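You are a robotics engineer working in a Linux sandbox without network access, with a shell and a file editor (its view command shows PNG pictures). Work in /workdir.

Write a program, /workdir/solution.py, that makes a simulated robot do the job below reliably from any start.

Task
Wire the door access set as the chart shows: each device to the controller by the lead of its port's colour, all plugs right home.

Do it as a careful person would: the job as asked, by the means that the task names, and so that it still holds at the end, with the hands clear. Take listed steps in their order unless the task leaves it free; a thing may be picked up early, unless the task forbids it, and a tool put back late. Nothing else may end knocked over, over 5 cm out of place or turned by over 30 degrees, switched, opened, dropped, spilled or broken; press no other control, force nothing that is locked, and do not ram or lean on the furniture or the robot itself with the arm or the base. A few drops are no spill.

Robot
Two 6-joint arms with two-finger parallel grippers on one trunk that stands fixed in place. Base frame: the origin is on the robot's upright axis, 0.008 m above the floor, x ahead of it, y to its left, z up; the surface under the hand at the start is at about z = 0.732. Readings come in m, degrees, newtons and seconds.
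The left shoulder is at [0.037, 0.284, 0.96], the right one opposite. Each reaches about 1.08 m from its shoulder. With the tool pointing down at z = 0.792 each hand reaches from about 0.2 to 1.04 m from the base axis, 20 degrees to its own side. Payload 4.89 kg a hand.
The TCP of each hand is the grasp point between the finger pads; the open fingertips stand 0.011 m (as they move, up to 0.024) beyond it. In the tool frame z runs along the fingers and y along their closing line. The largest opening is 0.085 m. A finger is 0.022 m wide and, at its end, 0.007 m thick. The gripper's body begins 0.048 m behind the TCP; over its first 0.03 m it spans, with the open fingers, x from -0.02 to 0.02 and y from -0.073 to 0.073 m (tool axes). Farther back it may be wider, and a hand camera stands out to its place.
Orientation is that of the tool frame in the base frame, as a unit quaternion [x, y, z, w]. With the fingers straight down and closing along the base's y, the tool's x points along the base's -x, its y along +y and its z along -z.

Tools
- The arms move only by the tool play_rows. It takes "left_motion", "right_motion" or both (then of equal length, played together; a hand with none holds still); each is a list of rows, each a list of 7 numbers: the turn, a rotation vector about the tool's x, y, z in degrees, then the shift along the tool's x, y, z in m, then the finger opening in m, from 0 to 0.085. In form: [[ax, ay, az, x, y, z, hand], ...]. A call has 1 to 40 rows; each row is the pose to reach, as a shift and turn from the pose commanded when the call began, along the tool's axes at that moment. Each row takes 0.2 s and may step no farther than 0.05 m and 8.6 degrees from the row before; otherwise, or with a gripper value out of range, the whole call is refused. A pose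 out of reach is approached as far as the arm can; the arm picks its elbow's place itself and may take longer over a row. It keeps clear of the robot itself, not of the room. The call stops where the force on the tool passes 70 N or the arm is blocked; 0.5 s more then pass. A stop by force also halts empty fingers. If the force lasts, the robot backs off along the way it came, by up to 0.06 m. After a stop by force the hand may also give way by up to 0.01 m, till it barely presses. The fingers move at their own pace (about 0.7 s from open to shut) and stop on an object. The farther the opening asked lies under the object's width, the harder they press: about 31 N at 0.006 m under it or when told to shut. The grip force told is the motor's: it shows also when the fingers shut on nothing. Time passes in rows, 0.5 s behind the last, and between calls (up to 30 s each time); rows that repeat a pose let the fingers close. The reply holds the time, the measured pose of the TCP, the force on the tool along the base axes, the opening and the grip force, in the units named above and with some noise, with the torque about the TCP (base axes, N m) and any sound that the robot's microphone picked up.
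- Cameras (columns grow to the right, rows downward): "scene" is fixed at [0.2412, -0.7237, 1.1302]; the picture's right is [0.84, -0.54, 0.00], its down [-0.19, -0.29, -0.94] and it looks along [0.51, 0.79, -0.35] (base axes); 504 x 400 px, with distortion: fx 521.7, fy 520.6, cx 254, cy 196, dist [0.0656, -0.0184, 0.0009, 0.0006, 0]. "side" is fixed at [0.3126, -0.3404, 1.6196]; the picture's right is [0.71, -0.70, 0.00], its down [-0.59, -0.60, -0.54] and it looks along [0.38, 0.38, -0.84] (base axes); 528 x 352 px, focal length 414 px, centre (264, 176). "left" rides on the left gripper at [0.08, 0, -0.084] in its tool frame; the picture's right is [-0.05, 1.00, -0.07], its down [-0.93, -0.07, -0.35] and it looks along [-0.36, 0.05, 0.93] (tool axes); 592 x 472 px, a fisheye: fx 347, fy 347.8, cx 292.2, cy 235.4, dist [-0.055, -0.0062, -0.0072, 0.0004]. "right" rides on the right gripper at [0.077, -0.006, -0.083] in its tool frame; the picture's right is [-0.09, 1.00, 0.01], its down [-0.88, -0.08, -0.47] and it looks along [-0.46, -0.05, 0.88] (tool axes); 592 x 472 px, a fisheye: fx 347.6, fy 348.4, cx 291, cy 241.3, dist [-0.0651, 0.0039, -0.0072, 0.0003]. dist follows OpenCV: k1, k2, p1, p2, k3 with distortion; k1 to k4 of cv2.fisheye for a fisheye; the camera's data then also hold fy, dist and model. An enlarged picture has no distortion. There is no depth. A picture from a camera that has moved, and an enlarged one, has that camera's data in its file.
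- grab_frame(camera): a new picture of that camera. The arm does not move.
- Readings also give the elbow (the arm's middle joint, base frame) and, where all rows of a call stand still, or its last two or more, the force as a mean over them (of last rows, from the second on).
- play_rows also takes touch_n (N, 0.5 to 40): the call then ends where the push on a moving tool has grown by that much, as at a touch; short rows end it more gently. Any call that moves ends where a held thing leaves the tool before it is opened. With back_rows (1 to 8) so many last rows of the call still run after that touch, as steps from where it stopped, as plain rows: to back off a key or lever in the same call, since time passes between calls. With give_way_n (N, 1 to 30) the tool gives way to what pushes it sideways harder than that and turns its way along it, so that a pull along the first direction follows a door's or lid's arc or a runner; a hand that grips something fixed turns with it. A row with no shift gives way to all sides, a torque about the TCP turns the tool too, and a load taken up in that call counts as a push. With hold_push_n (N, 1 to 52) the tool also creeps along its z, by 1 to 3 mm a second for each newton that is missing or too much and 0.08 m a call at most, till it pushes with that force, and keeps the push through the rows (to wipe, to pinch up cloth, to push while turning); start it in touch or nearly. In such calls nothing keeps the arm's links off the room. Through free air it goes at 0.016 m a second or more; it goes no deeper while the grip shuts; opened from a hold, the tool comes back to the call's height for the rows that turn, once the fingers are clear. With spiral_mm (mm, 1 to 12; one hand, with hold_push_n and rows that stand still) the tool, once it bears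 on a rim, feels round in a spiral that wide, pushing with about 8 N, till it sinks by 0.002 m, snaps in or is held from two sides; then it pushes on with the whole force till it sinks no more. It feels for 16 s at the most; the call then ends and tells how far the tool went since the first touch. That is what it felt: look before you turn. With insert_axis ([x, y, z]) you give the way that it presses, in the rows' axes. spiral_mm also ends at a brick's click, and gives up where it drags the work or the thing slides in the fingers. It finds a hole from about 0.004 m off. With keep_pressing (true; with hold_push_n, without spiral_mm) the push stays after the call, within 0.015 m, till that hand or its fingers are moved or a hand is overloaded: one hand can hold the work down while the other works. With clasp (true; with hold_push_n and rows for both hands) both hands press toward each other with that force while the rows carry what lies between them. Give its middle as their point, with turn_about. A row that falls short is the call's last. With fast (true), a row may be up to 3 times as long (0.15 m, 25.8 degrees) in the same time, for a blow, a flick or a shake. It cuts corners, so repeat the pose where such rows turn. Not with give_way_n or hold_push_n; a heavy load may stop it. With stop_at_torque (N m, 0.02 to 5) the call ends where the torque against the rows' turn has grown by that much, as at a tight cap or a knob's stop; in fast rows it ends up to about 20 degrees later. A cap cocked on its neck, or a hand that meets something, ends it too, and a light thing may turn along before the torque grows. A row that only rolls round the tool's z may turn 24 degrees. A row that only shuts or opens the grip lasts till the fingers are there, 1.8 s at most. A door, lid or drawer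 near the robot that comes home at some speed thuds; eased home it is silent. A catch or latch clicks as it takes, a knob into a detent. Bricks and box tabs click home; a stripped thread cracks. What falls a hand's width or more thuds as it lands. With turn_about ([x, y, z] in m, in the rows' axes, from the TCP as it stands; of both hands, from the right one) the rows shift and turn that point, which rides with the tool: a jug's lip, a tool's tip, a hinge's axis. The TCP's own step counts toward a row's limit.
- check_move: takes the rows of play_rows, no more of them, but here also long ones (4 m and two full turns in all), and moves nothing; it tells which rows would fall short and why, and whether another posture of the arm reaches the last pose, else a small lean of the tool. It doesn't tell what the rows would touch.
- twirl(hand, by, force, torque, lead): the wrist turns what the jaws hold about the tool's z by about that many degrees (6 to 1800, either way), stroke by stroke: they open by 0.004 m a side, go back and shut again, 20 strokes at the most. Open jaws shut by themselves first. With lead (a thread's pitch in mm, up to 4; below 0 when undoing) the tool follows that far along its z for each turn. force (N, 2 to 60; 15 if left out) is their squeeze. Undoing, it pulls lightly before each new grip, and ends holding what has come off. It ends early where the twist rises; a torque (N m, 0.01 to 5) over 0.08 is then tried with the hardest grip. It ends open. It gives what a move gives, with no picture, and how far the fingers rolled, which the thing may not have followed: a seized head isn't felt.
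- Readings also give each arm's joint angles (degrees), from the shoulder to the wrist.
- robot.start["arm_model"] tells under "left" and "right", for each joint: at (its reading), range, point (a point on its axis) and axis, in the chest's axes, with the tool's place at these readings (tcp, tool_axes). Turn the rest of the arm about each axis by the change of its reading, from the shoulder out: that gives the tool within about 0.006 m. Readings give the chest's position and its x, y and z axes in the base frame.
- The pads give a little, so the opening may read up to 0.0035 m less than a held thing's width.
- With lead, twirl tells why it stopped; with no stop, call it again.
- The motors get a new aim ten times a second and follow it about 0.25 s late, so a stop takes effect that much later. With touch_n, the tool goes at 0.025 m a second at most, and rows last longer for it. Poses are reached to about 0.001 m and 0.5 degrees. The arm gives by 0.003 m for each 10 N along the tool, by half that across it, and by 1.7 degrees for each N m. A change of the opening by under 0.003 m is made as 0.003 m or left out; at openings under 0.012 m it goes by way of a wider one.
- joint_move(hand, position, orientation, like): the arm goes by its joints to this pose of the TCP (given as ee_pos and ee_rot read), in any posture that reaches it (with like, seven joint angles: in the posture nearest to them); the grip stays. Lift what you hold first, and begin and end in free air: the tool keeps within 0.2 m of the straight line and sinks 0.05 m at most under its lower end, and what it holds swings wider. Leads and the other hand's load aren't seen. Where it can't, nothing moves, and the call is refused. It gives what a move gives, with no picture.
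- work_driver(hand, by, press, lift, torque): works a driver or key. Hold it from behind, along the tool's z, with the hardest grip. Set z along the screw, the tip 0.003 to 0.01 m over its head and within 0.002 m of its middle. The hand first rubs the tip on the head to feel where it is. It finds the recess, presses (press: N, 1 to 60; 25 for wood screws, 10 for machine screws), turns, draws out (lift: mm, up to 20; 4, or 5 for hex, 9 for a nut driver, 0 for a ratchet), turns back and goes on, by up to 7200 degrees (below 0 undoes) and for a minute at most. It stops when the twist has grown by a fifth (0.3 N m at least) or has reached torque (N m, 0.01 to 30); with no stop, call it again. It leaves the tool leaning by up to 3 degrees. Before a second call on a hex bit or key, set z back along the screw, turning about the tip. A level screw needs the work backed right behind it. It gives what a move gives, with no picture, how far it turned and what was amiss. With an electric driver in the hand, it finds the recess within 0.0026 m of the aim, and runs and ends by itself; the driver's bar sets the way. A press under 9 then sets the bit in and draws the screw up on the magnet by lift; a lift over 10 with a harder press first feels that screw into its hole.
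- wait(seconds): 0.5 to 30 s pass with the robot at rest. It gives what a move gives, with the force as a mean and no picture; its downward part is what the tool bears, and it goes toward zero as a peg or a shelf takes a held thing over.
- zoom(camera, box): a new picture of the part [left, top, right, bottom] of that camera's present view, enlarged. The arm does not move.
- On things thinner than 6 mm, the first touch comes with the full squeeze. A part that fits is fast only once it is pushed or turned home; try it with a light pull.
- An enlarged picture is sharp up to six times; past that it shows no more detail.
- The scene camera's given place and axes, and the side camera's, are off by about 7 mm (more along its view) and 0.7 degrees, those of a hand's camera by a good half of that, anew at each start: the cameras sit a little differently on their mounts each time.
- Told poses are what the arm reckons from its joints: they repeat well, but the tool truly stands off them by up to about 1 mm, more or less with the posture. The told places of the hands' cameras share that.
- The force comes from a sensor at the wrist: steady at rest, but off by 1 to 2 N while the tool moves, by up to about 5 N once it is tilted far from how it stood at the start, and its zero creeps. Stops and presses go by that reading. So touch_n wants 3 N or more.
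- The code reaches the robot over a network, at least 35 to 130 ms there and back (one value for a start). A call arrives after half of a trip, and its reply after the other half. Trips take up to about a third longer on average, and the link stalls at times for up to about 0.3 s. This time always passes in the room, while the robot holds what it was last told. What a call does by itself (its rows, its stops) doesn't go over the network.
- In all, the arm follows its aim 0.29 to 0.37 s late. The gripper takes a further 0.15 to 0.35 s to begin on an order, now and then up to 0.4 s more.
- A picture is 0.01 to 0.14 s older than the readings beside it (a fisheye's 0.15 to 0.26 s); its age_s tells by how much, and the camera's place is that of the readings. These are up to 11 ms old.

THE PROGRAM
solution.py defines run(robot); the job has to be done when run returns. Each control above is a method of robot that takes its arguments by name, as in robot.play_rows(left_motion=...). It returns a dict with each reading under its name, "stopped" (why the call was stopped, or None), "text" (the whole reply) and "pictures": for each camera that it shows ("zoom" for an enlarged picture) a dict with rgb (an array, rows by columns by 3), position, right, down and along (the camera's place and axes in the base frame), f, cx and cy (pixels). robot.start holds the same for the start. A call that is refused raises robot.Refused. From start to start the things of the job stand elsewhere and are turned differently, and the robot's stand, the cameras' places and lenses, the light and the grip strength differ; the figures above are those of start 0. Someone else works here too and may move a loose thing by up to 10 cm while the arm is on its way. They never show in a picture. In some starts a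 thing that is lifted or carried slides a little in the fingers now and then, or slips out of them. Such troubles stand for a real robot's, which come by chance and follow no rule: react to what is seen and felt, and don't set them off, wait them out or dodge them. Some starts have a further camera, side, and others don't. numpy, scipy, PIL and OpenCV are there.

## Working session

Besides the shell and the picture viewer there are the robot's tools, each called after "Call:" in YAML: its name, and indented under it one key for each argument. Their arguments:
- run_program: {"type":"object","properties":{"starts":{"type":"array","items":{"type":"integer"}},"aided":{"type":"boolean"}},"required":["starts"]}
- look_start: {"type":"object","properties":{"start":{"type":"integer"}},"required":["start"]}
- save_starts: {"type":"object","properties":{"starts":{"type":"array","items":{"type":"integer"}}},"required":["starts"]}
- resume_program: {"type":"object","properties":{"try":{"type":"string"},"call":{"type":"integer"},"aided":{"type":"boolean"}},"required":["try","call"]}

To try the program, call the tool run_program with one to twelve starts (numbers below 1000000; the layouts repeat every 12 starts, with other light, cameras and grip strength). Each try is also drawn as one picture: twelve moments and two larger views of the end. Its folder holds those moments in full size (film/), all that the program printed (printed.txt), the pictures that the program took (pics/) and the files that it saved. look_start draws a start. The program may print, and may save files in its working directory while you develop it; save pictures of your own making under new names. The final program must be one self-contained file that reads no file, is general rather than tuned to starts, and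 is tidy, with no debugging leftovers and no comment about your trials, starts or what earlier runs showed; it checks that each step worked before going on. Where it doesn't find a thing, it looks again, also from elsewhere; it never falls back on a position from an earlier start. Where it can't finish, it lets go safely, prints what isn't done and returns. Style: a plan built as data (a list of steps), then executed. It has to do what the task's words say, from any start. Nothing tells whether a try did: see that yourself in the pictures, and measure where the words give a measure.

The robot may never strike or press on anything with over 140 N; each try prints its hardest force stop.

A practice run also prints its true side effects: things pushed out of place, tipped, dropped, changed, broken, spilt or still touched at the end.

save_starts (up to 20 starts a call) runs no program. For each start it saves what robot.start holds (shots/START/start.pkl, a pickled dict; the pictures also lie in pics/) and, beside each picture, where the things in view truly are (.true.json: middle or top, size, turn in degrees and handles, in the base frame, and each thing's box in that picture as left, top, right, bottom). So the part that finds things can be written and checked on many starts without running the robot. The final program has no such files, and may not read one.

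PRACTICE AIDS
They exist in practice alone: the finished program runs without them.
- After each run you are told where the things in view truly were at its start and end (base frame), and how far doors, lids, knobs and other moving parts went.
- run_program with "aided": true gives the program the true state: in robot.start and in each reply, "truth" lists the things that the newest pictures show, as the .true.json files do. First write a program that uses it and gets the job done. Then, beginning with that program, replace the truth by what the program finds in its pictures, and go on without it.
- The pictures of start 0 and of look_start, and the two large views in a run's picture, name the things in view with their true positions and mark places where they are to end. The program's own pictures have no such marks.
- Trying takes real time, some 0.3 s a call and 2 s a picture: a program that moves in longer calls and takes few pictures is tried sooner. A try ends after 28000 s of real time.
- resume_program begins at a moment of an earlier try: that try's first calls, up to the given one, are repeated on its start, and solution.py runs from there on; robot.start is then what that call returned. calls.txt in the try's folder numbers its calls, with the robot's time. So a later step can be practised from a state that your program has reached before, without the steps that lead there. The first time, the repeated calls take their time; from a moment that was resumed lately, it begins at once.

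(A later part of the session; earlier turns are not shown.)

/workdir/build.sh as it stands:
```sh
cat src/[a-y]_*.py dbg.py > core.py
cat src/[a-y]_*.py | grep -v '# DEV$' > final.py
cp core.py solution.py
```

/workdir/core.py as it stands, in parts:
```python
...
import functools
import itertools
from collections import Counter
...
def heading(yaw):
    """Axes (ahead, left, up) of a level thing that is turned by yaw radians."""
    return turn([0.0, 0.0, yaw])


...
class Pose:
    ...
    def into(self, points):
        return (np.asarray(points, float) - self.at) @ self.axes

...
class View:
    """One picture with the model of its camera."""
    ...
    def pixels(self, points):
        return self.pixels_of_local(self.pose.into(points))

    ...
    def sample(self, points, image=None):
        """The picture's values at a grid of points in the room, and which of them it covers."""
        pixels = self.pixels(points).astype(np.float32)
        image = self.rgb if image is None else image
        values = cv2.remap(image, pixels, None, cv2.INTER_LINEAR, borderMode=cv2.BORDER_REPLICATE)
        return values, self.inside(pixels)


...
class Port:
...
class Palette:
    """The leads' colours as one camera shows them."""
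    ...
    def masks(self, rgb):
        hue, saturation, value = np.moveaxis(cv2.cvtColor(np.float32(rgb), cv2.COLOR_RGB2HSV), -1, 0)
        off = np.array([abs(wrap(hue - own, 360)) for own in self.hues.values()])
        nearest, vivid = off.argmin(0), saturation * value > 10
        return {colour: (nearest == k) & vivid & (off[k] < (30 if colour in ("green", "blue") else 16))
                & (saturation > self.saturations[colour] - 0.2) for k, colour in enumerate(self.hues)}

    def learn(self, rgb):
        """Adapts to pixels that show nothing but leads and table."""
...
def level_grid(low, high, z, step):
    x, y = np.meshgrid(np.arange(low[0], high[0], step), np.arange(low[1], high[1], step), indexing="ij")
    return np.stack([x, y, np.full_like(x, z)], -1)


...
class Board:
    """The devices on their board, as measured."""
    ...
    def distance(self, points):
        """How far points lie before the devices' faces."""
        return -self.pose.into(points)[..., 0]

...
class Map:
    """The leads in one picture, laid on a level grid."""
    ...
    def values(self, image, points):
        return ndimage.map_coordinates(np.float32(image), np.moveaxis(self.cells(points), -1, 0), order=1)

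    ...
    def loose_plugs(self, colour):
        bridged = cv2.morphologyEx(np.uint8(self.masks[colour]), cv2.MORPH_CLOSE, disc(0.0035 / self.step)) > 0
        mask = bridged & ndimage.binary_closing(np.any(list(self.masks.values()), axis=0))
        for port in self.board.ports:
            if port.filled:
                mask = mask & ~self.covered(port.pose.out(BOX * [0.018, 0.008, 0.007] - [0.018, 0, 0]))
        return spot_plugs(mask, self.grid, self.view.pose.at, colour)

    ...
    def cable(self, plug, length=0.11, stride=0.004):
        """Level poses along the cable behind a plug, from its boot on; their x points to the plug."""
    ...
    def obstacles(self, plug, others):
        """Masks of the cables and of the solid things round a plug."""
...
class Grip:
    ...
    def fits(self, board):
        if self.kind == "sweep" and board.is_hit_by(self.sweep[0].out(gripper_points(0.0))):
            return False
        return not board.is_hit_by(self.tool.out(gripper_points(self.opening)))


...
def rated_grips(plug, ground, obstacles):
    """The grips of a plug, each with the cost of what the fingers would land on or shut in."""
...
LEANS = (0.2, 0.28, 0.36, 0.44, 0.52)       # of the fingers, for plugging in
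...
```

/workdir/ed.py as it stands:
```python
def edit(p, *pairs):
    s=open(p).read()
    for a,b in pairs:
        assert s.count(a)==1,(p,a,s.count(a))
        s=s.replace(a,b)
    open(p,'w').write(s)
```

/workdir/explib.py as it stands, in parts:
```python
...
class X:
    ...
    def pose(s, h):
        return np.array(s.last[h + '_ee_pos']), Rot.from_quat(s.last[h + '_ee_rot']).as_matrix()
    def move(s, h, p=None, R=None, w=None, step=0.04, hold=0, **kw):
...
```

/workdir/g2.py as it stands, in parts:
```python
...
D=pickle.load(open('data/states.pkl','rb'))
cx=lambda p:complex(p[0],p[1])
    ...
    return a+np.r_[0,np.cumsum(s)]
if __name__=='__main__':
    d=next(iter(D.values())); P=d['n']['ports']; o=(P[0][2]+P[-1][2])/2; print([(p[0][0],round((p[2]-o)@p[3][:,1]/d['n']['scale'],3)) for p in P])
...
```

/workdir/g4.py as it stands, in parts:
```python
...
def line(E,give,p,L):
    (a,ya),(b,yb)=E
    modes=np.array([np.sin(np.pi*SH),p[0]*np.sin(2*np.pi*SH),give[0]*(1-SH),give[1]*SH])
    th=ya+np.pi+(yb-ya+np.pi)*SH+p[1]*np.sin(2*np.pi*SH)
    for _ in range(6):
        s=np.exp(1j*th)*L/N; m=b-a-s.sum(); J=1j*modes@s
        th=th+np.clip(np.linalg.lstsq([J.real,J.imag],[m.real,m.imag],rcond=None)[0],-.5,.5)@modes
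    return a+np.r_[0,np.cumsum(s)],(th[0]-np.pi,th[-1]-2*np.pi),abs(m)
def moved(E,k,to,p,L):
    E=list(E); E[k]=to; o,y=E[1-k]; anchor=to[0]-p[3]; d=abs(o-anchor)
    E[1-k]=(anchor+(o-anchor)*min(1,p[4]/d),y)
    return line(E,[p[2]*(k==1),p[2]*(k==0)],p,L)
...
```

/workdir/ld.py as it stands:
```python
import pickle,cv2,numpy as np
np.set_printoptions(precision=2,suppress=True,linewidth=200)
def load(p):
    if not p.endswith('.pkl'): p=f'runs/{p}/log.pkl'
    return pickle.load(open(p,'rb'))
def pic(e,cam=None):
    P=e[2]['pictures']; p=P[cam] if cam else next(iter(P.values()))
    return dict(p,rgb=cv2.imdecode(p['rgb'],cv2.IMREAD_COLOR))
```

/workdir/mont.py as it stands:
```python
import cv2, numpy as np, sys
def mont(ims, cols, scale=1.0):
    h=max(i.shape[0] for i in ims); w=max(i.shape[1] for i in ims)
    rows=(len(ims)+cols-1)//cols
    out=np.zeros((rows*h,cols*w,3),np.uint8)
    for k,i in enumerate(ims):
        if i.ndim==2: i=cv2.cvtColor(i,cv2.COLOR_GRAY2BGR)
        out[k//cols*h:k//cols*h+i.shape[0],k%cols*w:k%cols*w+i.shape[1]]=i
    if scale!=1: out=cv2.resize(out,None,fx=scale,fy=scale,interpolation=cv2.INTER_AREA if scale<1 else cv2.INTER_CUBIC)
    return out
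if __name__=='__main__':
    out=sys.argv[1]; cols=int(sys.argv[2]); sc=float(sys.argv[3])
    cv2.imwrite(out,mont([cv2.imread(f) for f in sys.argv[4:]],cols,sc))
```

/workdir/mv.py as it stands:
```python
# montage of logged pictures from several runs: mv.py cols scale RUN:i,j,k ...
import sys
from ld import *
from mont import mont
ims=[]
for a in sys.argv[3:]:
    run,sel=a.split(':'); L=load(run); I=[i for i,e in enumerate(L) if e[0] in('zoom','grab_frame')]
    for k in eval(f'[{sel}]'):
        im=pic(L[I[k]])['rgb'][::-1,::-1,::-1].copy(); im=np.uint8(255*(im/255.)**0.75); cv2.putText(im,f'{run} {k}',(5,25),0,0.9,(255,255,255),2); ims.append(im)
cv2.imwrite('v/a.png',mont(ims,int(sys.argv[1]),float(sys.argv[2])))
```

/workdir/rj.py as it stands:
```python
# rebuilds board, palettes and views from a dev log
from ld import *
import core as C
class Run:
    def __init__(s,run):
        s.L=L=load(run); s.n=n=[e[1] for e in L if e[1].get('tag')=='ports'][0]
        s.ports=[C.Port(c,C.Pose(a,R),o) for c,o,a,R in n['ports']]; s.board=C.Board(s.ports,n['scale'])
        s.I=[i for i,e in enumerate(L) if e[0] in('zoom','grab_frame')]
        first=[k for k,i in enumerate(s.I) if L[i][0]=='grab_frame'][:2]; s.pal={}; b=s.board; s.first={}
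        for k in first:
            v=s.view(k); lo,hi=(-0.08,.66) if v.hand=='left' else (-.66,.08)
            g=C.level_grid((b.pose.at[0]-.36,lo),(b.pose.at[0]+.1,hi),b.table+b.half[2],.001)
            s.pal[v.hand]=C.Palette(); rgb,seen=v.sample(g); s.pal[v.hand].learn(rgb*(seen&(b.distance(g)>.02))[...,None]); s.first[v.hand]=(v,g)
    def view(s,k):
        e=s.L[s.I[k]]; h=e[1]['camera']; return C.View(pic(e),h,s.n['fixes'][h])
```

```bash
cd /workdir && cp -r src src_v4 && mv src/f_job.py src/g_job.py && cat > src/f_order.py <<'E'


# ---------------------------------------------------------------- the order of the moves
# Points on the table are complex numbers in the board's frame here. A plan is a sequence of moves
# (colour, end, place), each of which takes one end of a lead to a place on the table, or to its port (None).

LEAD_LENGTH = 0.414                                     # between the middles of its plugs
LINKS = np.clip((np.arange(28) - 1.5) / 24, 0.0, 1.0)   # shares of the cable; the outer links are the stiff plugs
PLACES = [complex(-x, y) for x in (0.09, 0.145, 0.2) for y in np.arange(-0.42, 0.43, 0.03)]


class Lead:
    """A lead as an elastic line from its left plug to its right one."""

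    def __init__(self, seats, ends, yaws, swivelling=None, effort=0.0):
        self.seats, self.ends, self.effort = seats, ends, effort
        self.plugged = [end == seat for end, seat in zip(ends, seats)]
        swivel = 0 * LINKS if swivelling is None else (1 - LINKS, LINKS)[swivelling]
        bends = np.array([np.sin(np.pi * LINKS), 0.35 * np.sin(2 * np.pi * LINKS), 0.7 * swivel])
        angles = yaws[0] + np.pi + (yaws[1] - yaws[0] + np.pi) * LINKS - 2 * bends[1]
        for _ in range(6):
            links = np.exp(1j * angles) * LEAD_LENGTH / len(LINKS)
            missing, effects = ends[1] - ends[0] - links.sum(), 1j * bends @ links
            change = np.linalg.lstsq([effects.real, effects.imag], [missing.real, missing.imag], rcond=None)[0]
            angles = angles + np.clip(change, -0.5, 0.5) @ bends
        self.line = ends[0] + np.r_[0, np.cumsum(links)]
        self.yaws = [angles[0] - np.pi, angles[-1] - 2 * np.pi]

    @functools.lru_cache(maxsize=20000)
    def after(self, end, place):
        """The lead once one end is moved: the other plug swivels, and is dragged along if it lies too far off."""
        ends, yaws = list(self.ends), list(self.yaws)
        ends[end], yaws[end] = self.seats[end] if place is None else place, 0.0
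        span = ends[1 - end] - ends[end] + 0.075
        drag = max(0.0, abs(span) - 0.275)
        effort = (np.interp((ends[0] - ends[1]).imag, (-0.02, 0.04, 0.08), (6.0, 0.7, 0.0))
                  + (place is not None) * (1.0 + 2.0 * abs(ends[end] - self.ends[end])))
        if self.plugged[1 - end]:
            return Lead(self.seats, ends, yaws, None, self.effort + effort + 100 * drag * (place is not None))
        ends[1 - end] -= drag * span / abs(span)
        return Lead(self.seats, ends, yaws, 1 - end, self.effort + effort + 12 * drag)

    @functools.lru_cache(maxsize=100000)
    def crossings(self, other):
        """The links at which another lead crosses this one, and from which side (1 or -1)."""
        own, theirs = np.diff(self.line)[:, None], np.diff(other.line)
        offset = (other.line[:-1] - self.line[:-1, None]).conj()
        area = (own.conj() * theirs).imag + 1e-15
        meet = (abs((offset * own).imag / area - 0.5) < 0.5) & (abs((offset * theirs).imag / area - 0.5) < 0.5)
        return meet.nonzero()[0].tolist(), np.sign(area[meet]).tolist()

    @functools.lru_cache(maxsize=100000)
    def hindrance(self, point, on_top):
        """How much this lead is in the way of gripping a plug at the point."""
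        distances = abs(self.line - point)
        cost = (2.5 if on_top else 0.7) * np.exp(-(distances.min() / 0.024) ** 2)
        for part, plugged in zip((distances[:5], distances[:-6:-1]), self.plugged):
            cost += 5.0 * np.exp(-(part.min() / 0.03) ** 2) if plugged else 2.0 * np.exp(-(part[0] / 0.03) ** 2)
        return cost


class Planner:
    """Searches for the plan that least buries, drags and intertwines the leads."""

    def __init__(self, leads, overpasses):
        """overpasses[a][b] lists the points at which lead b is seen to lie across lead a."""
        self.leads, self.overpasses = leads, overpasses

    @functools.lru_cache(maxsize=100)
    def layers(self, a, b):
        """The sum of the sides from which each of two leads crosses over the other, and the upper lead."""
        seen = [(at, b) for at in self.overpasses[a][b]] + [(at, a) for at in self.overpasses[b][a]] or [(0, a)]
        over = {a: 0, b: 0}
        for link, side in zip(*self.leads[a].crossings(self.leads[b])):
            over[min(seen, key=lambda spot: abs(spot[0] - self.leads[a].line[link]))[1]] += side
        return over, Counter(colour for _, colour in seen).most_common(1)[0][0]

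    @functools.lru_cache(maxsize=100000)
    def tangle(self, a, b, moves):
        """What the moves of two leads do to each other. A lead is carried over the other but stays under it where it was."""
        leads, (over, upper) = dict(self.leads), self.layers(a, b)
        over, cost = dict(over), 0.0
        on_top = {(upper, 0), (upper, 1)}
        for colour, end, place in moves:
            still = a if colour == b else b
            lead, other = leads[colour], leads[still]
            leads[colour] = moved = lead.after(end, place)
            over[colour] = sum(leads[a].crossings(leads[b])[1]) - over[still]
            cost += other.hindrance(lead.ends[end], (colour, end) not in on_top) + 2.0 * (over[a] * over[b] < 0)
            if place is not None:
                cost += other.hindrance(place, False)
            pulls = [abs(moved.line[link] - lead.line[link]) for link in lead.crossings(other)[0]]
            if pulls and (over[still] or upper == still):
                cost += (0.7 + 15 * max(pulls)) * (0.3 if all(other.plugged) else 1.0)
            on_top, upper = on_top - {(still, 0), (still, 1)} | {(colour, end)}, colour
        return cost

    def cost(self, plan):
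        leads, half_done = dict(self.leads), 0
        for index, (colour, end, place) in enumerate(plan):
            leads[colour] = leads[colour].after(end, place)
            half_done += (place is None) * index * (1 if all(leads[colour].plugged) else -1)
        return (0.1 * half_done + sum(lead.effort for lead in leads.values())
                + sum(self.tangle(*pair, tuple(move for move in plan if move[0] in pair))
                      for pair in itertools.combinations(leads, 2)))

    def varied(self, plan, chance):
        """The plan with one move or one lead at another time, or with a plug first laid aside, or no longer so."""
        colour, end, place = picked = chance.choice(plan)
        kind = chance.randrange(4)
        part = [move for move in plan if move[0] == colour and move[2] is None] if kind == 0 else [picked]
        rest = [move for move in plan if move not in part]
        at = chance.randint(0, len(rest))
        if kind >= 2:
            near = (place or self.leads[colour].ends[end]) + complex(chance.gauss(0, 0.06), chance.gauss(0, 0.1))
            part = [(colour, end, min(PLACES, key=lambda point: abs(point - near)))] * (place is None or kind == 2)
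            rest, at = (plan, chance.randint(0, plan.index(picked))) if place is None else (rest, plan.index(picked))
        moves = rest[:at] + chance.sample(part, len(part)) + rest[at:]
        return [move for index, move in enumerate(moves) if (*move[:2], None) not in moves[:index]]

    def search(self, plan, surcharge, rounds=20000, seed=0):
        """Improves on a plan by simulated annealing; surcharge adds to a plan's cost."""
        chance = random.Random(seed)
        best = now = (self.cost(plan) + surcharge(plan), plan)
        for heat in np.tile(np.geomspace(1.5, 0.05, rounds // 5), 5):
            plan = self.varied(now[1], chance)
            cost = self.cost(plan) + surcharge(plan)
            if cost < now[0] + heat * chance.expovariate(1.0):
                now = (cost, plan)
                best = now if cost < best[0] else best
        return best[1]
E
sed -i 's/^import itertools$/import itertools\nimport random/' src/a_base.py
cat > g5.py <<'E'
import pickle,sys,time,numpy as np,cv2
import core as C
from g2 import D,leads,cx
from mont import mont
COL=dict(red=(0,0,220),orange=(0,130,255),yellow=(0,210,220),green=(0,160,0),blue=(255,80,0))
def planner(d,st):
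    P=d['n']['ports']; sc=d['n']['scale']; o=(cx(P[0][2])+cx(P[-1][2]))/2; r=cx(P[0][3][:,0]); r/=abs(r); L={}
    for c,(E,pts) in leads(d,st).items():
        seats=[(cx(p[2])-o)/r-0.015*sc for p in P if p[0]==c]
        if sum(e[2] for e in E)==1:
            k=[f for p,f in zip(P,st['filled']) if p[0]==c].index(True); E=sorted(E,key=lambda e:e[2]==(k==1))
        L[c]=C.Lead(seats,[s if e[2] else e[0] for e,s in zip(E,seats)],[np.angle(e[1]) for e in E])
    ov={a:{b:[(cx(p)-o)/r for side in st['cross'] for p in side[a][b]] for b in C.HUES if b!=a} for a in C.HUES}
    return C.Planner(L,ov),[(c,k,None) for c in L for k in(0,1) if not L[c].plugged[k]]
def name(m): return m[0][0].upper()+'dc'[(m[1]==1)==(m[0] in('red','blue'))]+('' if m[2] is None else f'({-m[2].real:.2f},{m[2].imag:.2f})')
def draw(pl,plan,s=330):
    L=dict(pl.leads); ims=[]
    for m in [None]+list(plan):
        if m: L[m[0]]=L.pop(m[0]).after(m[1],m[2])
        im=np.full((int(.36*s),int(.95*s),3),255,np.uint8); f=lambda z:np.int32(np.c_[.475*s-np.imag(z)*s,-np.real(z)*s])
        for c,l in L.items():
            cv2.polylines(im,[f(l.line)],False,COL[c],1,cv2.LINE_AA)
            for q in(l.line[:2],l.line[:-3:-1]): cv2.polylines(im,[f(np.array([2*q[0]-q[1],q[1]]))],False,COL[c],3)
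        if m: cv2.putText(im,name(m),(2,im.shape[0]-3),0,.35,(0,0,0))
        im[0]=0; im[:,0]=0; ims.append(im)
    return ims
if __name__=='__main__':
    for run in sorted((r for r in D if r[:3] in sys.argv[1]),key=lambda r:int(r.split('start')[1])%12):
        pl,plan=planner(D[run],D[run]['states'][0]); import itertools
        print(int(run.split('start')[1])%12,run,' '.join(f'{a[0]}{b[0]}:{int(o[a])},{int(o[b])}{u[0]}' for a,b in itertools.combinations(pl.leads,2) for o,u in[pl.layers(a,b)] if pl.leads[a].crossings(pl.leads[b])[0]))
        for seed in range(int(sys.argv[2])):
            t=time.time(); p=pl.search(plan,lambda p:0,seed=seed); print(f'    {time.time()-t:.1f}s {pl.cost(p):.1f}',*map(name,p))
E
sh build.sh; python g5.py 013 2
```

```text
0 013_start2400 ry:-1,0r og:0,-1g
    7.9s 6.4 Gc(0.20,-0.00) Gd(0.20,-0.27) Bc(0.20,0.27) Rd Rc Od Oc Yd Yc Bc Bd Gd Gc
    4.3s 6.7 Gc(0.20,-0.03) Bc(0.20,0.27) Rd Rc Gd(0.20,-0.24) Oc Od Yd Yc Bc Bd Gd Gc
1 013_start2413 rb:0,1b oy:0,1y
    8.1s 7.6 Gc(0.20,-0.15) Bd(0.20,0.30) Yd Od(0.14,-0.06) Od Oc Yc Bc Rc Rd Bd Gd Gc
    6.0s 7.6 Bd(0.20,0.30) Gc(0.20,-0.15) Yd Od(0.14,-0.06) Od Oc Yc Bc Rd Rc Bd Gd Gc
2 013_start2426 ro:0,-1o ry:-1,0y oy:1,0o
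    7.1s 12.7 Gc(0.20,-0.15) Od Oc(0.14,-0.18) Rd(0.14,0.12) Rd Rc Yd Yc Oc Bc Bd Gd Gc
    4.7s 12.8 Gc(0.20,-0.15) Od Rd(0.14,0.12) Oc(0.14,-0.21) Rd Rc Yd Yc Oc Gd Gc Bc Bd
3 013_start2439 ry:0,0r og:-1,1o
    7.1s 9.5 Gc(0.20,-0.15) Oc(0.09,-0.09) Rd(0.20,0.24) Od Oc Yd Yc Rc Bc Bd Rd Gd Gc
    6.1s 9.5 Rd(0.20,0.24) Gc(0.20,-0.15) Oc(0.09,-0.09) Oc Od Yd Yc Gd Gc Rc Bc Bd Rd
4 013_start2452 ry:-1,0r oy:0,1y og:-1,0o
    7.1s 13.3 Rd(0.20,0.18) Bc Bd Rd Rc Yd(0.20,-0.00) Oc Od Gc(0.09,-0.18) Yd Yc Gc Gd
    6.9s 12.2 Bc(0.20,0.24) Rd Rc Yd(0.09,-0.06) Yc(0.14,-0.03) Oc(0.20,0.03) Od(0.20,-0.24) Yc Gc Gd Yd Oc Od Bc Bd
5 013_start2465 rb:0,0b oy:0,1y
    6.8s 9.0 Gc(0.20,-0.15) Yd Oc(0.09,-0.00) Od Oc Yc Bc Bd Rd Rc Gd Gc
    5.3s 9.0 Yd(0.20,-0.15) Od(0.09,-0.15) Oc Gc Gd Od Yd Yc Bc Bd Rd Rc
6 013_start2478 ry:1,0y yb:0,0y
    8.0s 11.0 Rd(0.14,0.06) Od(0.14,-0.21) Rd(0.20,0.24) Oc(0.20,-0.12) Yd Yc Bc Bd Rc Rd Gc Gd Oc Od
    5.7s 12.5 Rd(0.14,0.06) Od(0.20,-0.18) Oc(0.20,-0.12) Rd Yd Yc Gc Rc Gd Bc Od Oc Bd
7 013_start2491 ry:0,0y rb:1,0r og:0,-1g
    5.4s 3.5 Gc(0.20,-0.00) Od Oc Yd Yc Gd Gc Rd Bc Rc Bd
    4.1s 3.5 Gc(0.20,-0.00) Od Oc Yd Yc Gd Gc Rd Bc Rc Bd
8 013_start2504 ry:-1,1y og:0,0o
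    6.4s 10.2 Oc Gc(0.20,-0.15) Od Yc(0.20,0.12) Rc Rd Yd Yc Gd Gc Bc Bd
    4.0s 10.2 Oc Gc(0.20,-0.15) Od Yc(0.20,0.12) Rc Rd Yd Yc Gd Gc Bc Bd
9 013_start2517 rb:0,1b oy:1,0o
    8.1s 10.6 Gc(0.20,-0.15) Bd(0.14,0.33) Gd Od Oc Yd Yc Gc Bc Rc Rd Bd
    5.2s 10.5 Gc(0.20,-0.15) Gd Od Oc Yd Yc Gc Bd(0.14,0.33) Bc Rd Rc Bd
10 013_start2530 ro:-1,0r ry:-1,0r oy:1,0o og:-1,0o
    5.0s 12.1 Bc(0.20,0.27) Rd Rc Oc Od Gd Yc Gc Yd Bc Bd
    4.1s 9.8 Bc(0.20,0.27) Rd Rc Oc Od Yc(0.20,0.21) Gc(0.20,-0.15) Yd Yc Gc Gd Bc Bd
11 013_start2543 ro:-1,0r ry:-1,0r oy:1,0o
    8.2s 10.6 Rd(0.14,0.36) Gc(0.20,-0.15) Od Oc Yd Yc Bc Bd Rd Rc Gd Gc
    4.8s 10.7 Bc(0.20,0.27) Gc(0.20,-0.15) Rd Rc Od Oc Yd(0.09,-0.21) Yd Yc Bc Bd Gd Gc
```

```bash
cd /workdir && cat > g6.py <<'E'
from g5 import *
from rj import Run
from scipy import ndimage
import itertools
from multiprocessing import Pool
def trace(view,pal,board,colour,line):
    n=414; t=np.linspace(0,len(line)-1,n); q=ndimage.gaussian_filter1d(np.interp(t,np.arange(len(line)),line),5,mode='nearest'); g=np.gradient(q)
    off=np.arange(-35,36)*0.001; band=q[:,None]+1j*(g/abs(g))[:,None]*off
    P=board.pose.out(np.stack([band.real,band.imag,0*band.real+board.table+.004-board.pose.at[2]],-1))
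    rgb,seen=view.sample(P,cv2.GaussianBlur(view.rgb,(0,0),.7)); M={c:m&seen for c,m in pal.masks(rgb).items()}
    cost=cv2.GaussianBlur(np.where(M[colour],0.,np.where(np.any(list(M.values()),0)|~seen,.4,1.)),(0,0),1.2)+2*abs(off)
    cost[[0,-1]]+=1000*abs(off)
    step=lambda total,row:row+ndimage.grey_erosion(total,structure=[-.5,-.1,0,-.1,-.5],mode='nearest')
    f=np.array(list(itertools.accumulate(cost,step))); b=np.array(list(itertools.accumulate(cost[::-1],step)))[::-1]
    path=np.arange(n),(f+b-cost).argmin(1)
    return band[path],{c:band[path][m[path]] for c,m in M.items()}
def one(a):
    run,k=a; R=Run(run); st=D[run]['states'][k]; pl,plan=planner(D[run],st); V=[R.view(j) for j in st['ks']]; b=R.board; T={}
    for c,l in pl.leads.items():
        v=min(V,key=lambda v:abs(b.pose.into(v.pose.at)[1]-l.line.mean().imag)); T[c]=trace(v,R.pal[v.hand],b,c,l.line)
        l.line=T[c][0][np.linspace(0,413,29).astype(int)]
    out=[]
    for x,y in itertools.combinations(pl.leads,2):
        for link,side in zip(*pl.leads[x].crossings(pl.leads[y])):
            at=pl.leads[x].line[link:link+2].mean(); w=[np.exp(-abs(p-at)/.02).sum() for p in(T[y][1][x],T[x][1][y])]
            out.append((f'{x[0]}/{y[0]}' if w[0]>w[1] else f'{y[0]}/{x[0]}')+f'({max(w):.0f}:{min(w):.0f})')
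    return f"{int(run.split('start')[1])%12} {run[:3]} "+' '.join(out)
if __name__=='__main__':
    for s in Pool(2).map(one,[(r,0) for r in sorted(D,key=lambda r:int(r.split('start')[1])%12)]): print(s)
E
python g6.py
```

```text
0 010 y/r(0:0) g/o(2:0)
0 013 r/y(3:0) g/o(3:0)
0 021 r/y(2:0) g/o(2:0)
1 010 b/r(3:0) y/o(5:0)
1 013 b/r(2:0) y/o(4:0)
1 021 b/r(1:0) y/o(5:0)
2 010 o/r(4:0) r/y(2:0) o/y(8:0)
2 013 o/r(5:0) r/y(2:0) o/y(9:0)
2 021 o/r(4:0) r/y(3:0) o/y(10:0)
3 010 r/y(2:0) r/y(7:0) o/g(3:0) g/o(5:0)
3 013 r/y(1:0) r/y(6:0) o/g(3:0) g/o(4:0)
3 021 r/y(0:0) r/y(5:0) o/g(3:0) g/o(4:0)
4 010 r/y(1:0) y/o(7:1) g/o(2:0)
4 013 r/y(2:0) y/o(6:1) g/o(1:0)
4 021 r/y(3:0) y/o(7:1) g/o(1:0)
5 010 b/r(20:0) b/r(20:0) y/o(4:0)
5 013 b/r(26:0) b/r(14:0) b/r(20:0) b/r(15:0) y/o(5:0)
6 010 r/y(25:0) r/y(29:0) r/y(28:0) b/y(5:2) b/y(26:0) b/y(25:0) b/y(20:0) b/y(9:0) b/y(4:1)
6 013 r/y(23:0) r/y(29:0) r/y(28:0) r/y(24:0) r/y(24:0) b/y(5:2) b/y(25:0) b/y(26:0) b/y(26:0) b/y(21:0) b/y(11:1)
6 021 r/y(28:0) r/y(25:0) r/y(25:0) b/y(6:2) b/y(25:0) b/y(26:0) b/y(25:0) b/y(21:0) b/y(21:0) b/y(10:1) b/y(10:1)
7 010 b/r(4:0) g/o(3:0)
7 013 b/r(4:0) g/o(2:0)
7 021 b/r(3:0) g/o(2:0)
8 010 y/r(0:0) y/r(5:0)
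8 013 r/y(2:0) y/r(7:0)
8 021 r/y(2:0) y/r(7:0)
9 010 b/r(5:0) o/y(5:0)
9 013 b/r(5:0) o/y(6:0)
9 021 b/r(4:0) o/y(5:0)
10 010 o/r(28:0) y/r(14:1) y/r(21:0) y/r(20:0) o/y(5:0) o/g(4:0)
10 013 o/r(22:0) y/r(23:1) y/r(23:1) y/r(18:0) o/y(5:0) o/g(4:0)
10 021 o/r(5:0) y/r(29:2) y/r(29:2) y/r(30:1) y/r(34:0) y/r(32:0) y/r(27:0) y/r(17:0) o/y(5:0) o/g(5:0)
11 010 o/r(10:0) y/r(25:0) y/r(25:0) y/r(18:0) o/y(5:0)
11 013 o/r(9:0) y/r(15:0) o/y(6:0)
11 021 o/r(12:0) y/r(17:0) o/y(5:0)
```

```bash
cd /workdir && cat > g7.py <<'E'
from g6 import *
ims=[]
for lay,y0 in ((0,.05),(2,0),(3,.05),(3,-.2),(4,.0),(4,-.12),(6,.1),(7,.15),(8,.08),(10,.03)):
    run=[r for r in D if r[:3]=='013' and int(r.split('start')[1])%12==lay][0]; R=Run(run); b=R.board; st=D[run]['states'][0]; pl,_=planner(D[run],st); V=[R.view(j) for j in st['ks']]
    g=C.level_grid((-.3,y0-.11),(-.02,y0+.11),b.table+.004-b.pose.at[2],.0007); v=V[int(y0<0)]
    im=np.uint8(255*(v.sample(b.pose.out(g))[0][::-1,::-1,::-1]/255.)**.7).copy()
    if lay in(6,10):
      for c,l in pl.leads.items():
        v=min(V,key=lambda v:abs(b.pose.into(v.pose.at)[1]-l.line.mean().imag)); q=trace(v,R.pal[v.hand],b,c,l.line)[0]
        for z in q[::6]: cv2.circle(im,(int((y0+.11-z.imag)/.0007),int((-.02-z.real)/.0007)),1,(0,0,0),-1)
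        for z in l.line: cv2.circle(im,(int((y0+.11-z.imag)/.0007),int((-.02-z.real)/.0007)),1,(255,255,255),-1)
    cv2.putText(im,str(lay),(3,20),0,.7,(255,255,255),2); ims.append(im)
cv2.imwrite('v/a.png',mont(ims,5))
E
python g7.py
```

```text
(no output)
```

View /workdir/v/a.png

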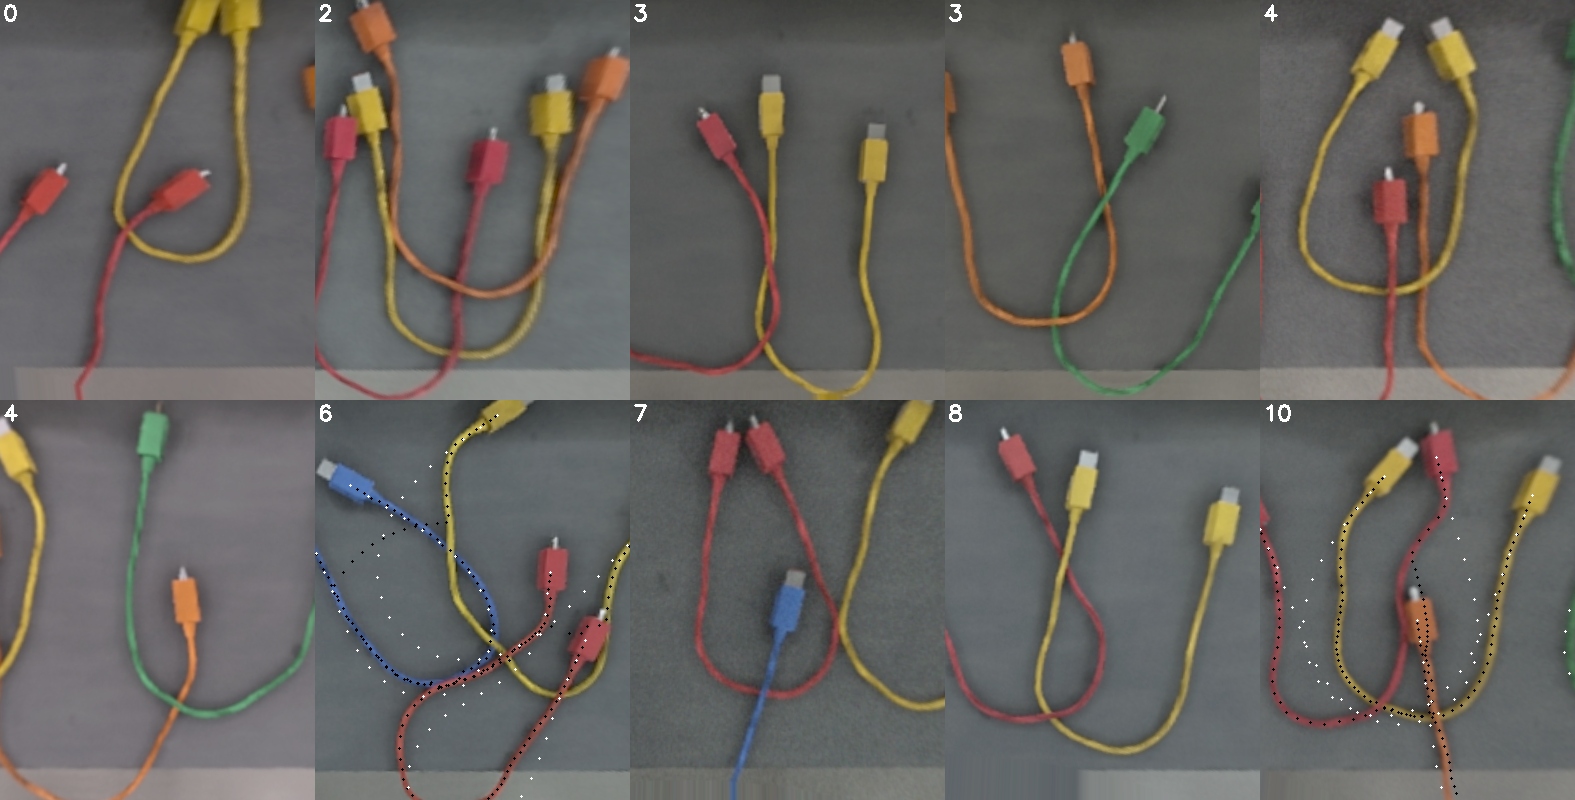

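```bash
cd /workdir && python - <<'E'
from ed import edit
edit('g6.py',("off=np.arange(-35,36)*0.001","off=np.arange(-80,81)*0.001"),("~seen,.4,1.)),(0,0),1.2)+2*abs(off)","~seen,.6,1.)),(0,0),1.0)+1.5*abs(off)"),("[-.5,-.1,0,-.1,-.5]","[-.8,-.35,-.1,0,-.1,-.35,-.8]"))
E
cat > g8.py <<'E'
from g6 import *
def pic(a):
    run,k=a; R=Run(run); b=R.board; st=D[run]['states'][k]; pl,_=planner(D[run],st); V=[R.view(j) for j in st['ks']]; s=.0018
    g=C.level_grid((-.36,-.45),(0,.45),b.table+.004-b.pose.at[2],s); im=np.where(g[...,1:2]>0,V[0].sample(b.pose.out(g))[0],V[1].sample(b.pose.out(g))[0])
    im=np.uint8(255*(im[::-1,::-1,::-1]/255.)**.7).copy()
    for c,l in pl.leads.items():
        v=min(V,key=lambda v:abs(b.pose.into(v.pose.at)[1]-l.line.mean().imag)); q=trace(v,R.pal[v.hand],b,c,l.line)[0]
        for z in q[::8]: cv2.circle(im,(int((.45-z.imag)/s),int((-z.real)/s)),1,(0,0,0),-1)
    return im
if __name__=='__main__':
    rs=sorted((r for r in D if r[:3]=='013'),key=lambda r:int(r.split('start')[1])%12)
    A=[(r,0) for r in rs]+[('021_start975143',k) for k in(3,10)]+[('021_start479055',10),('010_start130',12),('021_start613405',9),('021_start560586',8)]
    cv2.imwrite('v/a.png',mont(Pool(2).map(pic,A),3))
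E
python g8.py
```

```text
(no output)
```

View /workdir/v/a.png

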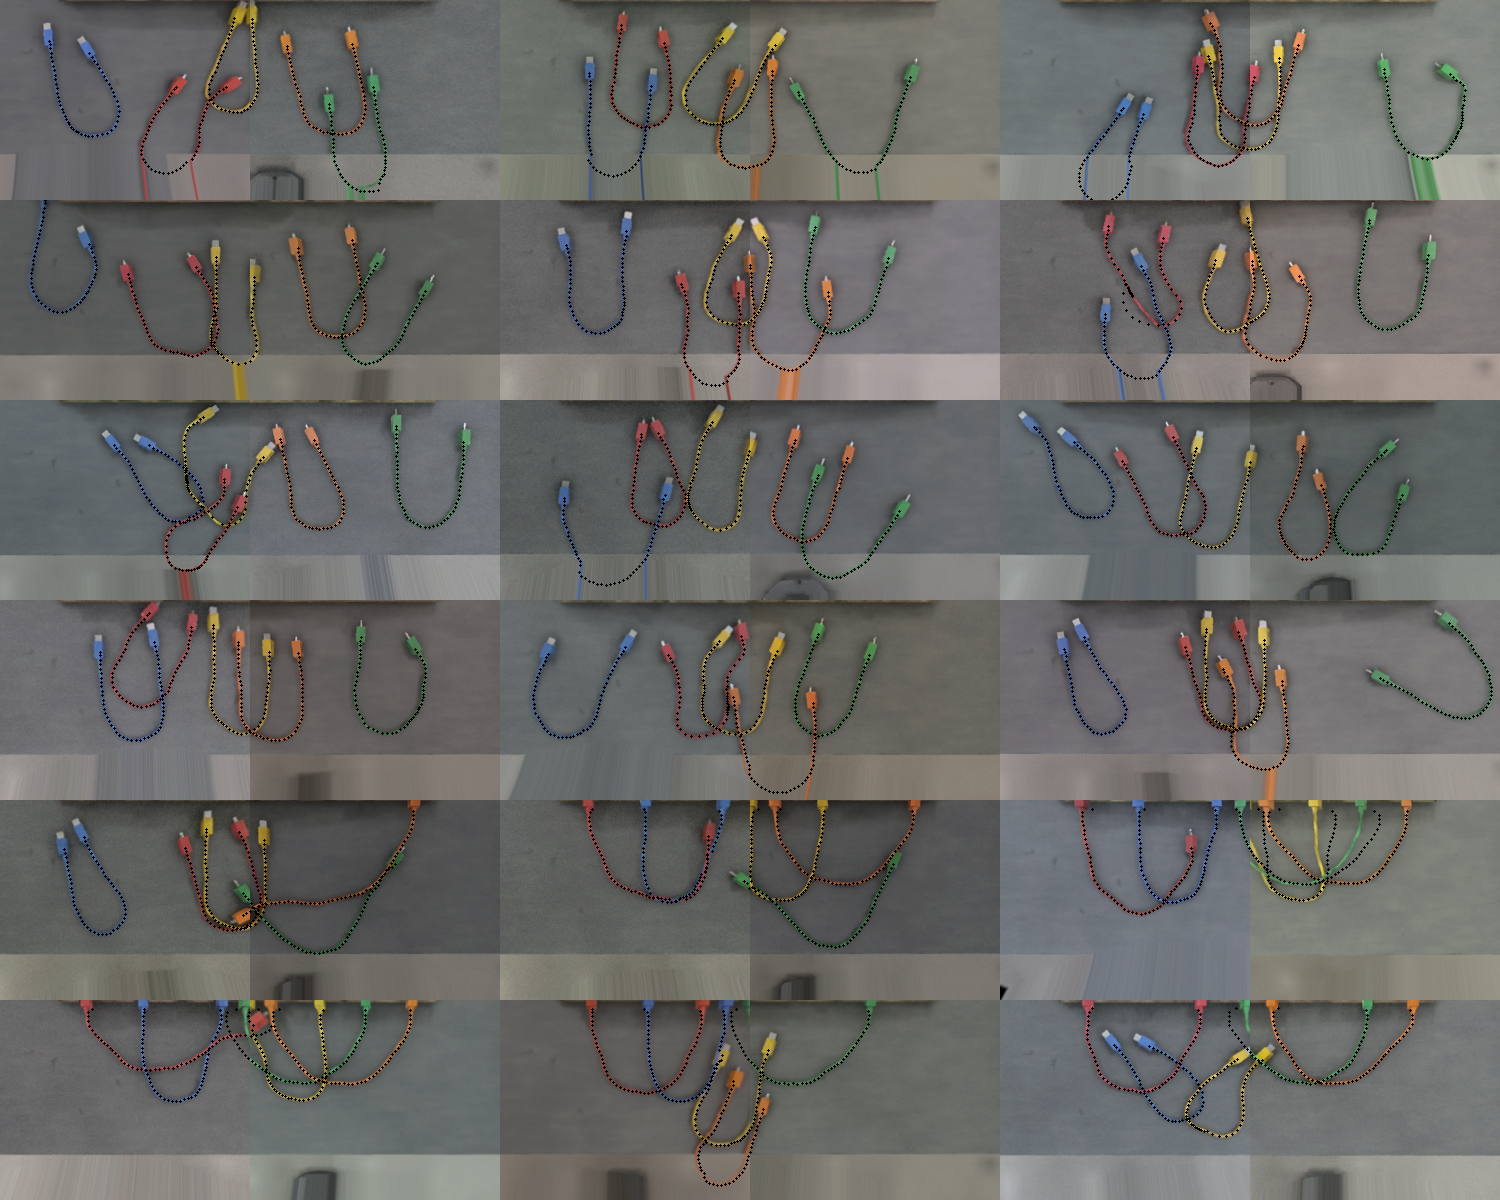

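```bash
cd /workdir && ls data | head -40; cat chk15c.py
```

```text
cal0.pkl
cal8.pkl
close0.pkl
hues.pkl
ins0.pkl
ports015_100454.pkl
ports015_148834.pkl
ports015_186664.pkl
ports015_212532.pkl
ports015_331437.pkl
ports015_402387.pkl
ports015_598280.pkl
ports015_708186.pkl
ports015_743983.pkl
ports015_768539.pkl
ports015_780449.pkl
ports015_896473.pkl
states.pkl
survey0.pkl
survey1.pkl
survey10.pkl
survey11.pkl
survey2.pkl
survey3.pkl
survey4.pkl
survey5.pkl
survey6.pkl
survey7.pkl
survey8.pkl
survey9.pkl
import glob, os, json, pickle, sys, numpy as np, cv2
from multiprocessing import Pool
import final as F
def P(f):
    d=json.load(open(f[:-4]+'.json')); d['rgb']=cv2.imread(f)[...,::-1]; return d
def one(s):
    fs=sorted(glob.glob(f'runs/{RUN}_start{s}/pics/*_zoom.png'), key=lambda f:int(os.path.basename(f).split('_')[0]))
    V=[F.View(P(f),F.HANDS[k%2]) for k,f in enumerate(fs[:26])]
    sight=[]
    for k,v in enumerate(V[:6]):
        *sw,x,z=F.SEARCHES[0][k//2]
        sight+=F.spot_frames(v,F.Pose(np.array([x+.14,sw[k%2]*F.SIDE[v.hand],F.SEARCH_HEIGHT]),np.eye(3)))
    ports=F.ports_from(sight)
    if not ports: return s,None
    ms=[]
    for v in V[6:]:
        for i,p in enumerate(ports):
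            c=F.frame_corners(v,p.pose,.014) if v.inside(v.pixels(p.pose.at),20) else None
            if c is not None: ms.append((v,i,c))
    ports,fixes,scale,mis=F.adjust(ports,ms)
    board=F.Board(ports,scale)
    pickle.dump(dict(tag='ports',ports=[(p.colour,p.on_controller,p.pose.at,p.pose.axes) for p in ports],fixes=fixes,scale=scale),open(f'data/ports{RUN}_{s}.pkl','wb'))
    pal={}
    for h in F.HANDS:
        f=sorted(glob.glob(f'runs/{RUN}_start{s}/pics/*_{h}.png'))[1]
        v=F.View(P(f),h,fixes[h]); lo,hi=(-0.08,.66) if h=='left' else (-.66,.08)
        g=F.level_grid((board.pose.at[0]-.36,lo),(board.pose.at[0]+.1,hi),board.table+board.half[2],.001)
        pal[h]=F.Palette(); rgb,seen=v.sample(g); pal[h].learn(rgb*(seen&(board.distance(g)>.02))[...,None])
    out=[]
    for p,f in zip(ports,fs[-10:]):
        h=F.HANDS[int(p.pose.at[1]<0)]; seat=board.seat(p)
        shots=[pal[h].shot(F.View(P(f),h,fixes[h]),p.colour)]
        fits=[F.fit_plug(shots,F.Plug(p.colour,seat.nudged([-gap,0,0,roll,0,0])),[.003,.001,.0004,.1,.02,.04],scale,usable=lambda pl,n:n@seat.axes[:,0]<.2) for gap in (0,.004) for roll in (0,np.pi/2)]
        b=max(fits,key=lambda f:f.quality); out.append(seat.into(b.pose.at)[0]*1e3)
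    return s,np.round(out,1)
RUN=sys.argv[1]
if __name__=='__main__':
    starts=[int(d.split('start')[1]) for d in sorted(glob.glob(f'runs/{RUN}_*'))]
    with Pool(4) as p:
        for s,o in p.map(one,starts): print(s,o)
```

```bash
cd /workdir && cat > g9.py <<'E'
import sys; sys.argv=['','021']
from chk15c import *
if not os.path.exists('data/ports021_281777.pkl'): one(281777)
n=pickle.load(open('data/ports021_281777.pkl','rb')); ports=[F.Port(c,F.Pose(a,R),o) for c,o,a,R in n['ports']]; b=F.Board(ports,n['scale'])
for p in ports: p.filled=p.colour=='orange'
d='runs/021_start281777/pics/'; V=lambda f:F.View(P(d+f),'right',n['fixes']['right'])
v=V('049_right.png'); g=F.level_grid((b.pose.at[0]-.36,-.66),(b.pose.at[0]+.1,.08),b.table+b.half[2],.001); pal=F.Palette(); rgb,seen=v.sample(g); pal.learn(rgb*(seen&(b.distance(g)>.02))[...,None])
from mont import mont
ims=[]
for w,z in (('116_right.png','119_zoom.png'),('132_right.png','134_zoom.png')):
    pl=max(F.Map(V(w),pal,b,g).loose_plugs('yellow'),key=lambda p:p.pose.at[0])
    gg=F.Pose(pl.pose.at,F.heading(pl.pose.yaw)).out(F.level_grid((-.13,-.09),(.07,.09),0,.0007)); m=F.Map(V(z),pal,b,gg); pl=min(m.loose_plugs('yellow')+[pl],key=lambda p:np.linalg.norm(p.pose.at-pl.pose.at) or 1)
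    G=[x for x in F.rated_grips(pl,m,m.obstacles(pl,[])) if x.kind=='cable']; print([(round(x.cost,1),[l for l in F.LEANS[:1]+F.BACKWARD_LEANS if F.replace(x,lean=l).fits(b)]) for x in G[::4]])
    im=m.view.rgb[...,::-1].copy()
    for q in m.cable(pl): cv2.circle(im,tuple(map(int,m.view.pixels(q.at))),2,(0,0,0),-1)
    ims.append(im[::-1,::-1])
cv2.imwrite('v/a.png',mont(ims,2,.8))
E
python g9.py
```

```text
[(np.float64(4.7), []), (np.float64(4.9), []), (np.float64(5.0), []), (np.float64(5.2), []), (np.float64(5.4), []), (np.float64(7.9), []), (np.float64(11.5), [0.2])]
[(np.float64(6.2), []), (np.float64(6.4), []), (np.float64(6.5), []), (np.float64(6.8), []), (np.float64(10.3), []), (np.float64(17.6), [])]
```

View /workdir/v/a.png

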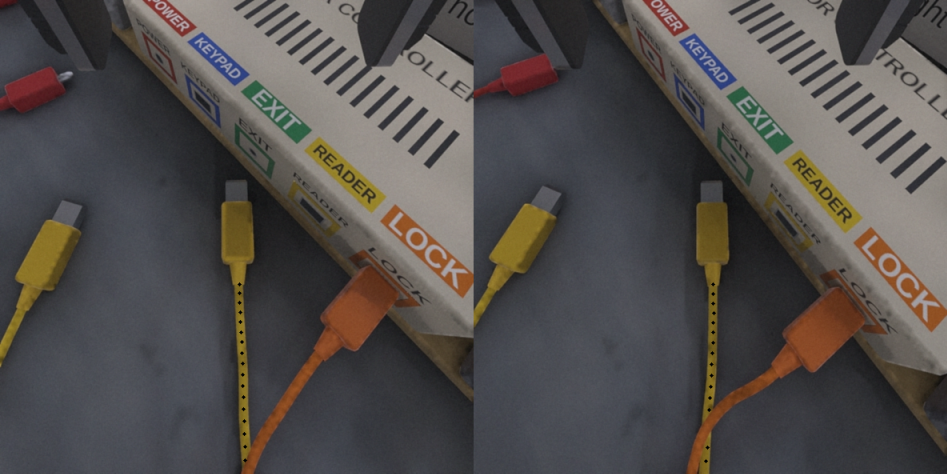

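```bash
cd /workdir && grep -n "red port of the controller" runs/021_start479055/notes.txt | head -3 | cut -c1-60; awk '/red port of the controller/{c++} c>=1&&c<=2' runs/021_start479055/notes.txt | cut -c1-190
```

```text
102:440 p81 choose red port of the controller left to_port T
122:535 p88 choose red port of the controller left to_port T
132:568 p93 choose red port of the controller left to_port T
440 p81 choose red port of the controller left to_port True at [0.758 0.206] yaw -12 bury 0.0 tangle 0.0 first 1.8
446 p83 examine q 1.00 z -0.1 ypr [-13.0, -0.6, 0.4]
446 p83 grip body cost 2.9 at [-2.1, -0.0, -5.8] open 26.1 lean 0.2 entry [0.0, 0.0, 0.0] tip False to_port True
449 p84 approach q 1.00 moved [0.0, -0.0, -0.2] z -0.3 ypr [-13.1, -0.1, -0.0]
453 p84 down off [0.1, 0.3, 2.6] F [-0.3 -0.3  1.5] w 26.5
454 p84 shut w 15.6 F [ 0.  -1.8  3.3] held [-2.1, 0.8, 23.2] grip 34.4
458 p84 carry w 15.6 F [-0.1 -0.4 -0.2] 
462 p84 carry w 15.6 F [-0.1  0.2  0.4] 
462 p85 hold q 0.69 by [1.2, 0.1, 0.3] [-0.5, -2.1, 0.3]
467 p85 push 8.9:0 8.5:11 8.0:16 side [2. 0.] NOSNAP
471 p85 carry w 15.6 F [-0.2 -0.4 -0.2] 
471 p86 hold q 0.80 by [1.1, -0.2, -0.7] [0.8, -4.5, 0.9]
480 p86 push 8.1:0 8.1:9 7.0:17 side [1. 0.] NOSNAP
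500 p86 SPIRAL [7.4, -1.4, -3.7]
511 p86 push 4.2:11 3.4:14 2.5:17 1.1:19 -0.4:21 -1.6:23 -3.4:25 -4.1:27 -6.7:27 side [ 3. -0.] NOSNAP
516 p86 TROUBLE the plug did not snap home
519 p86 carry w 15.2 F [0.  0.2 0.3] 
519 p86 layout by [-36.5, 2.0, -54.6]
521 p86 carry w 15.2 F [ 0.3 -0.4  0.3] 
535 p88 loose r0.97
535 p88 choose red port of the controller left to_port True at [0.784 0.217] yaw 6 bury 0.0 tangle 0.0 first 0.2
542 p90 examine q 0.92 z 8.6 ypr [4.3, -28.0, -31.4]
542 p90 grip body cost 0.4 at [-5.4, 3.1, -5.1] open 30.9 lean 0.2 entry [0.0, 0.0, 0.0] tip False to_port True
548 p91 approach q 0.93 moved [0.2, 0.4, -0.4] z 8.2 ypr [4.6, -28.3, -29.2]
551 p91 down off [-0.0, 0.2, -0.4] F [ 0.5 -0.4  0.5] w 30.8
553 p91 shut w 15.6 F [ 0.7 -0.4  0.6] held [-1.7, -0.6, 25.3] grip 35.0
556 p91 carry w 15.6 F [ 0.8 -0.8 -0.3] 
556 p91 layout by [-15.3, -7.6, -52.3]
558 p91 carry w 15.6 F [ 0.2  1.3 -0.5] 
568 p93 loose r0.97
```

```bash
cd /workdir && python mv.py 4 0.62 021_start479055:82,84,79,85,86,89,90,91
```

```text
(no output)
```

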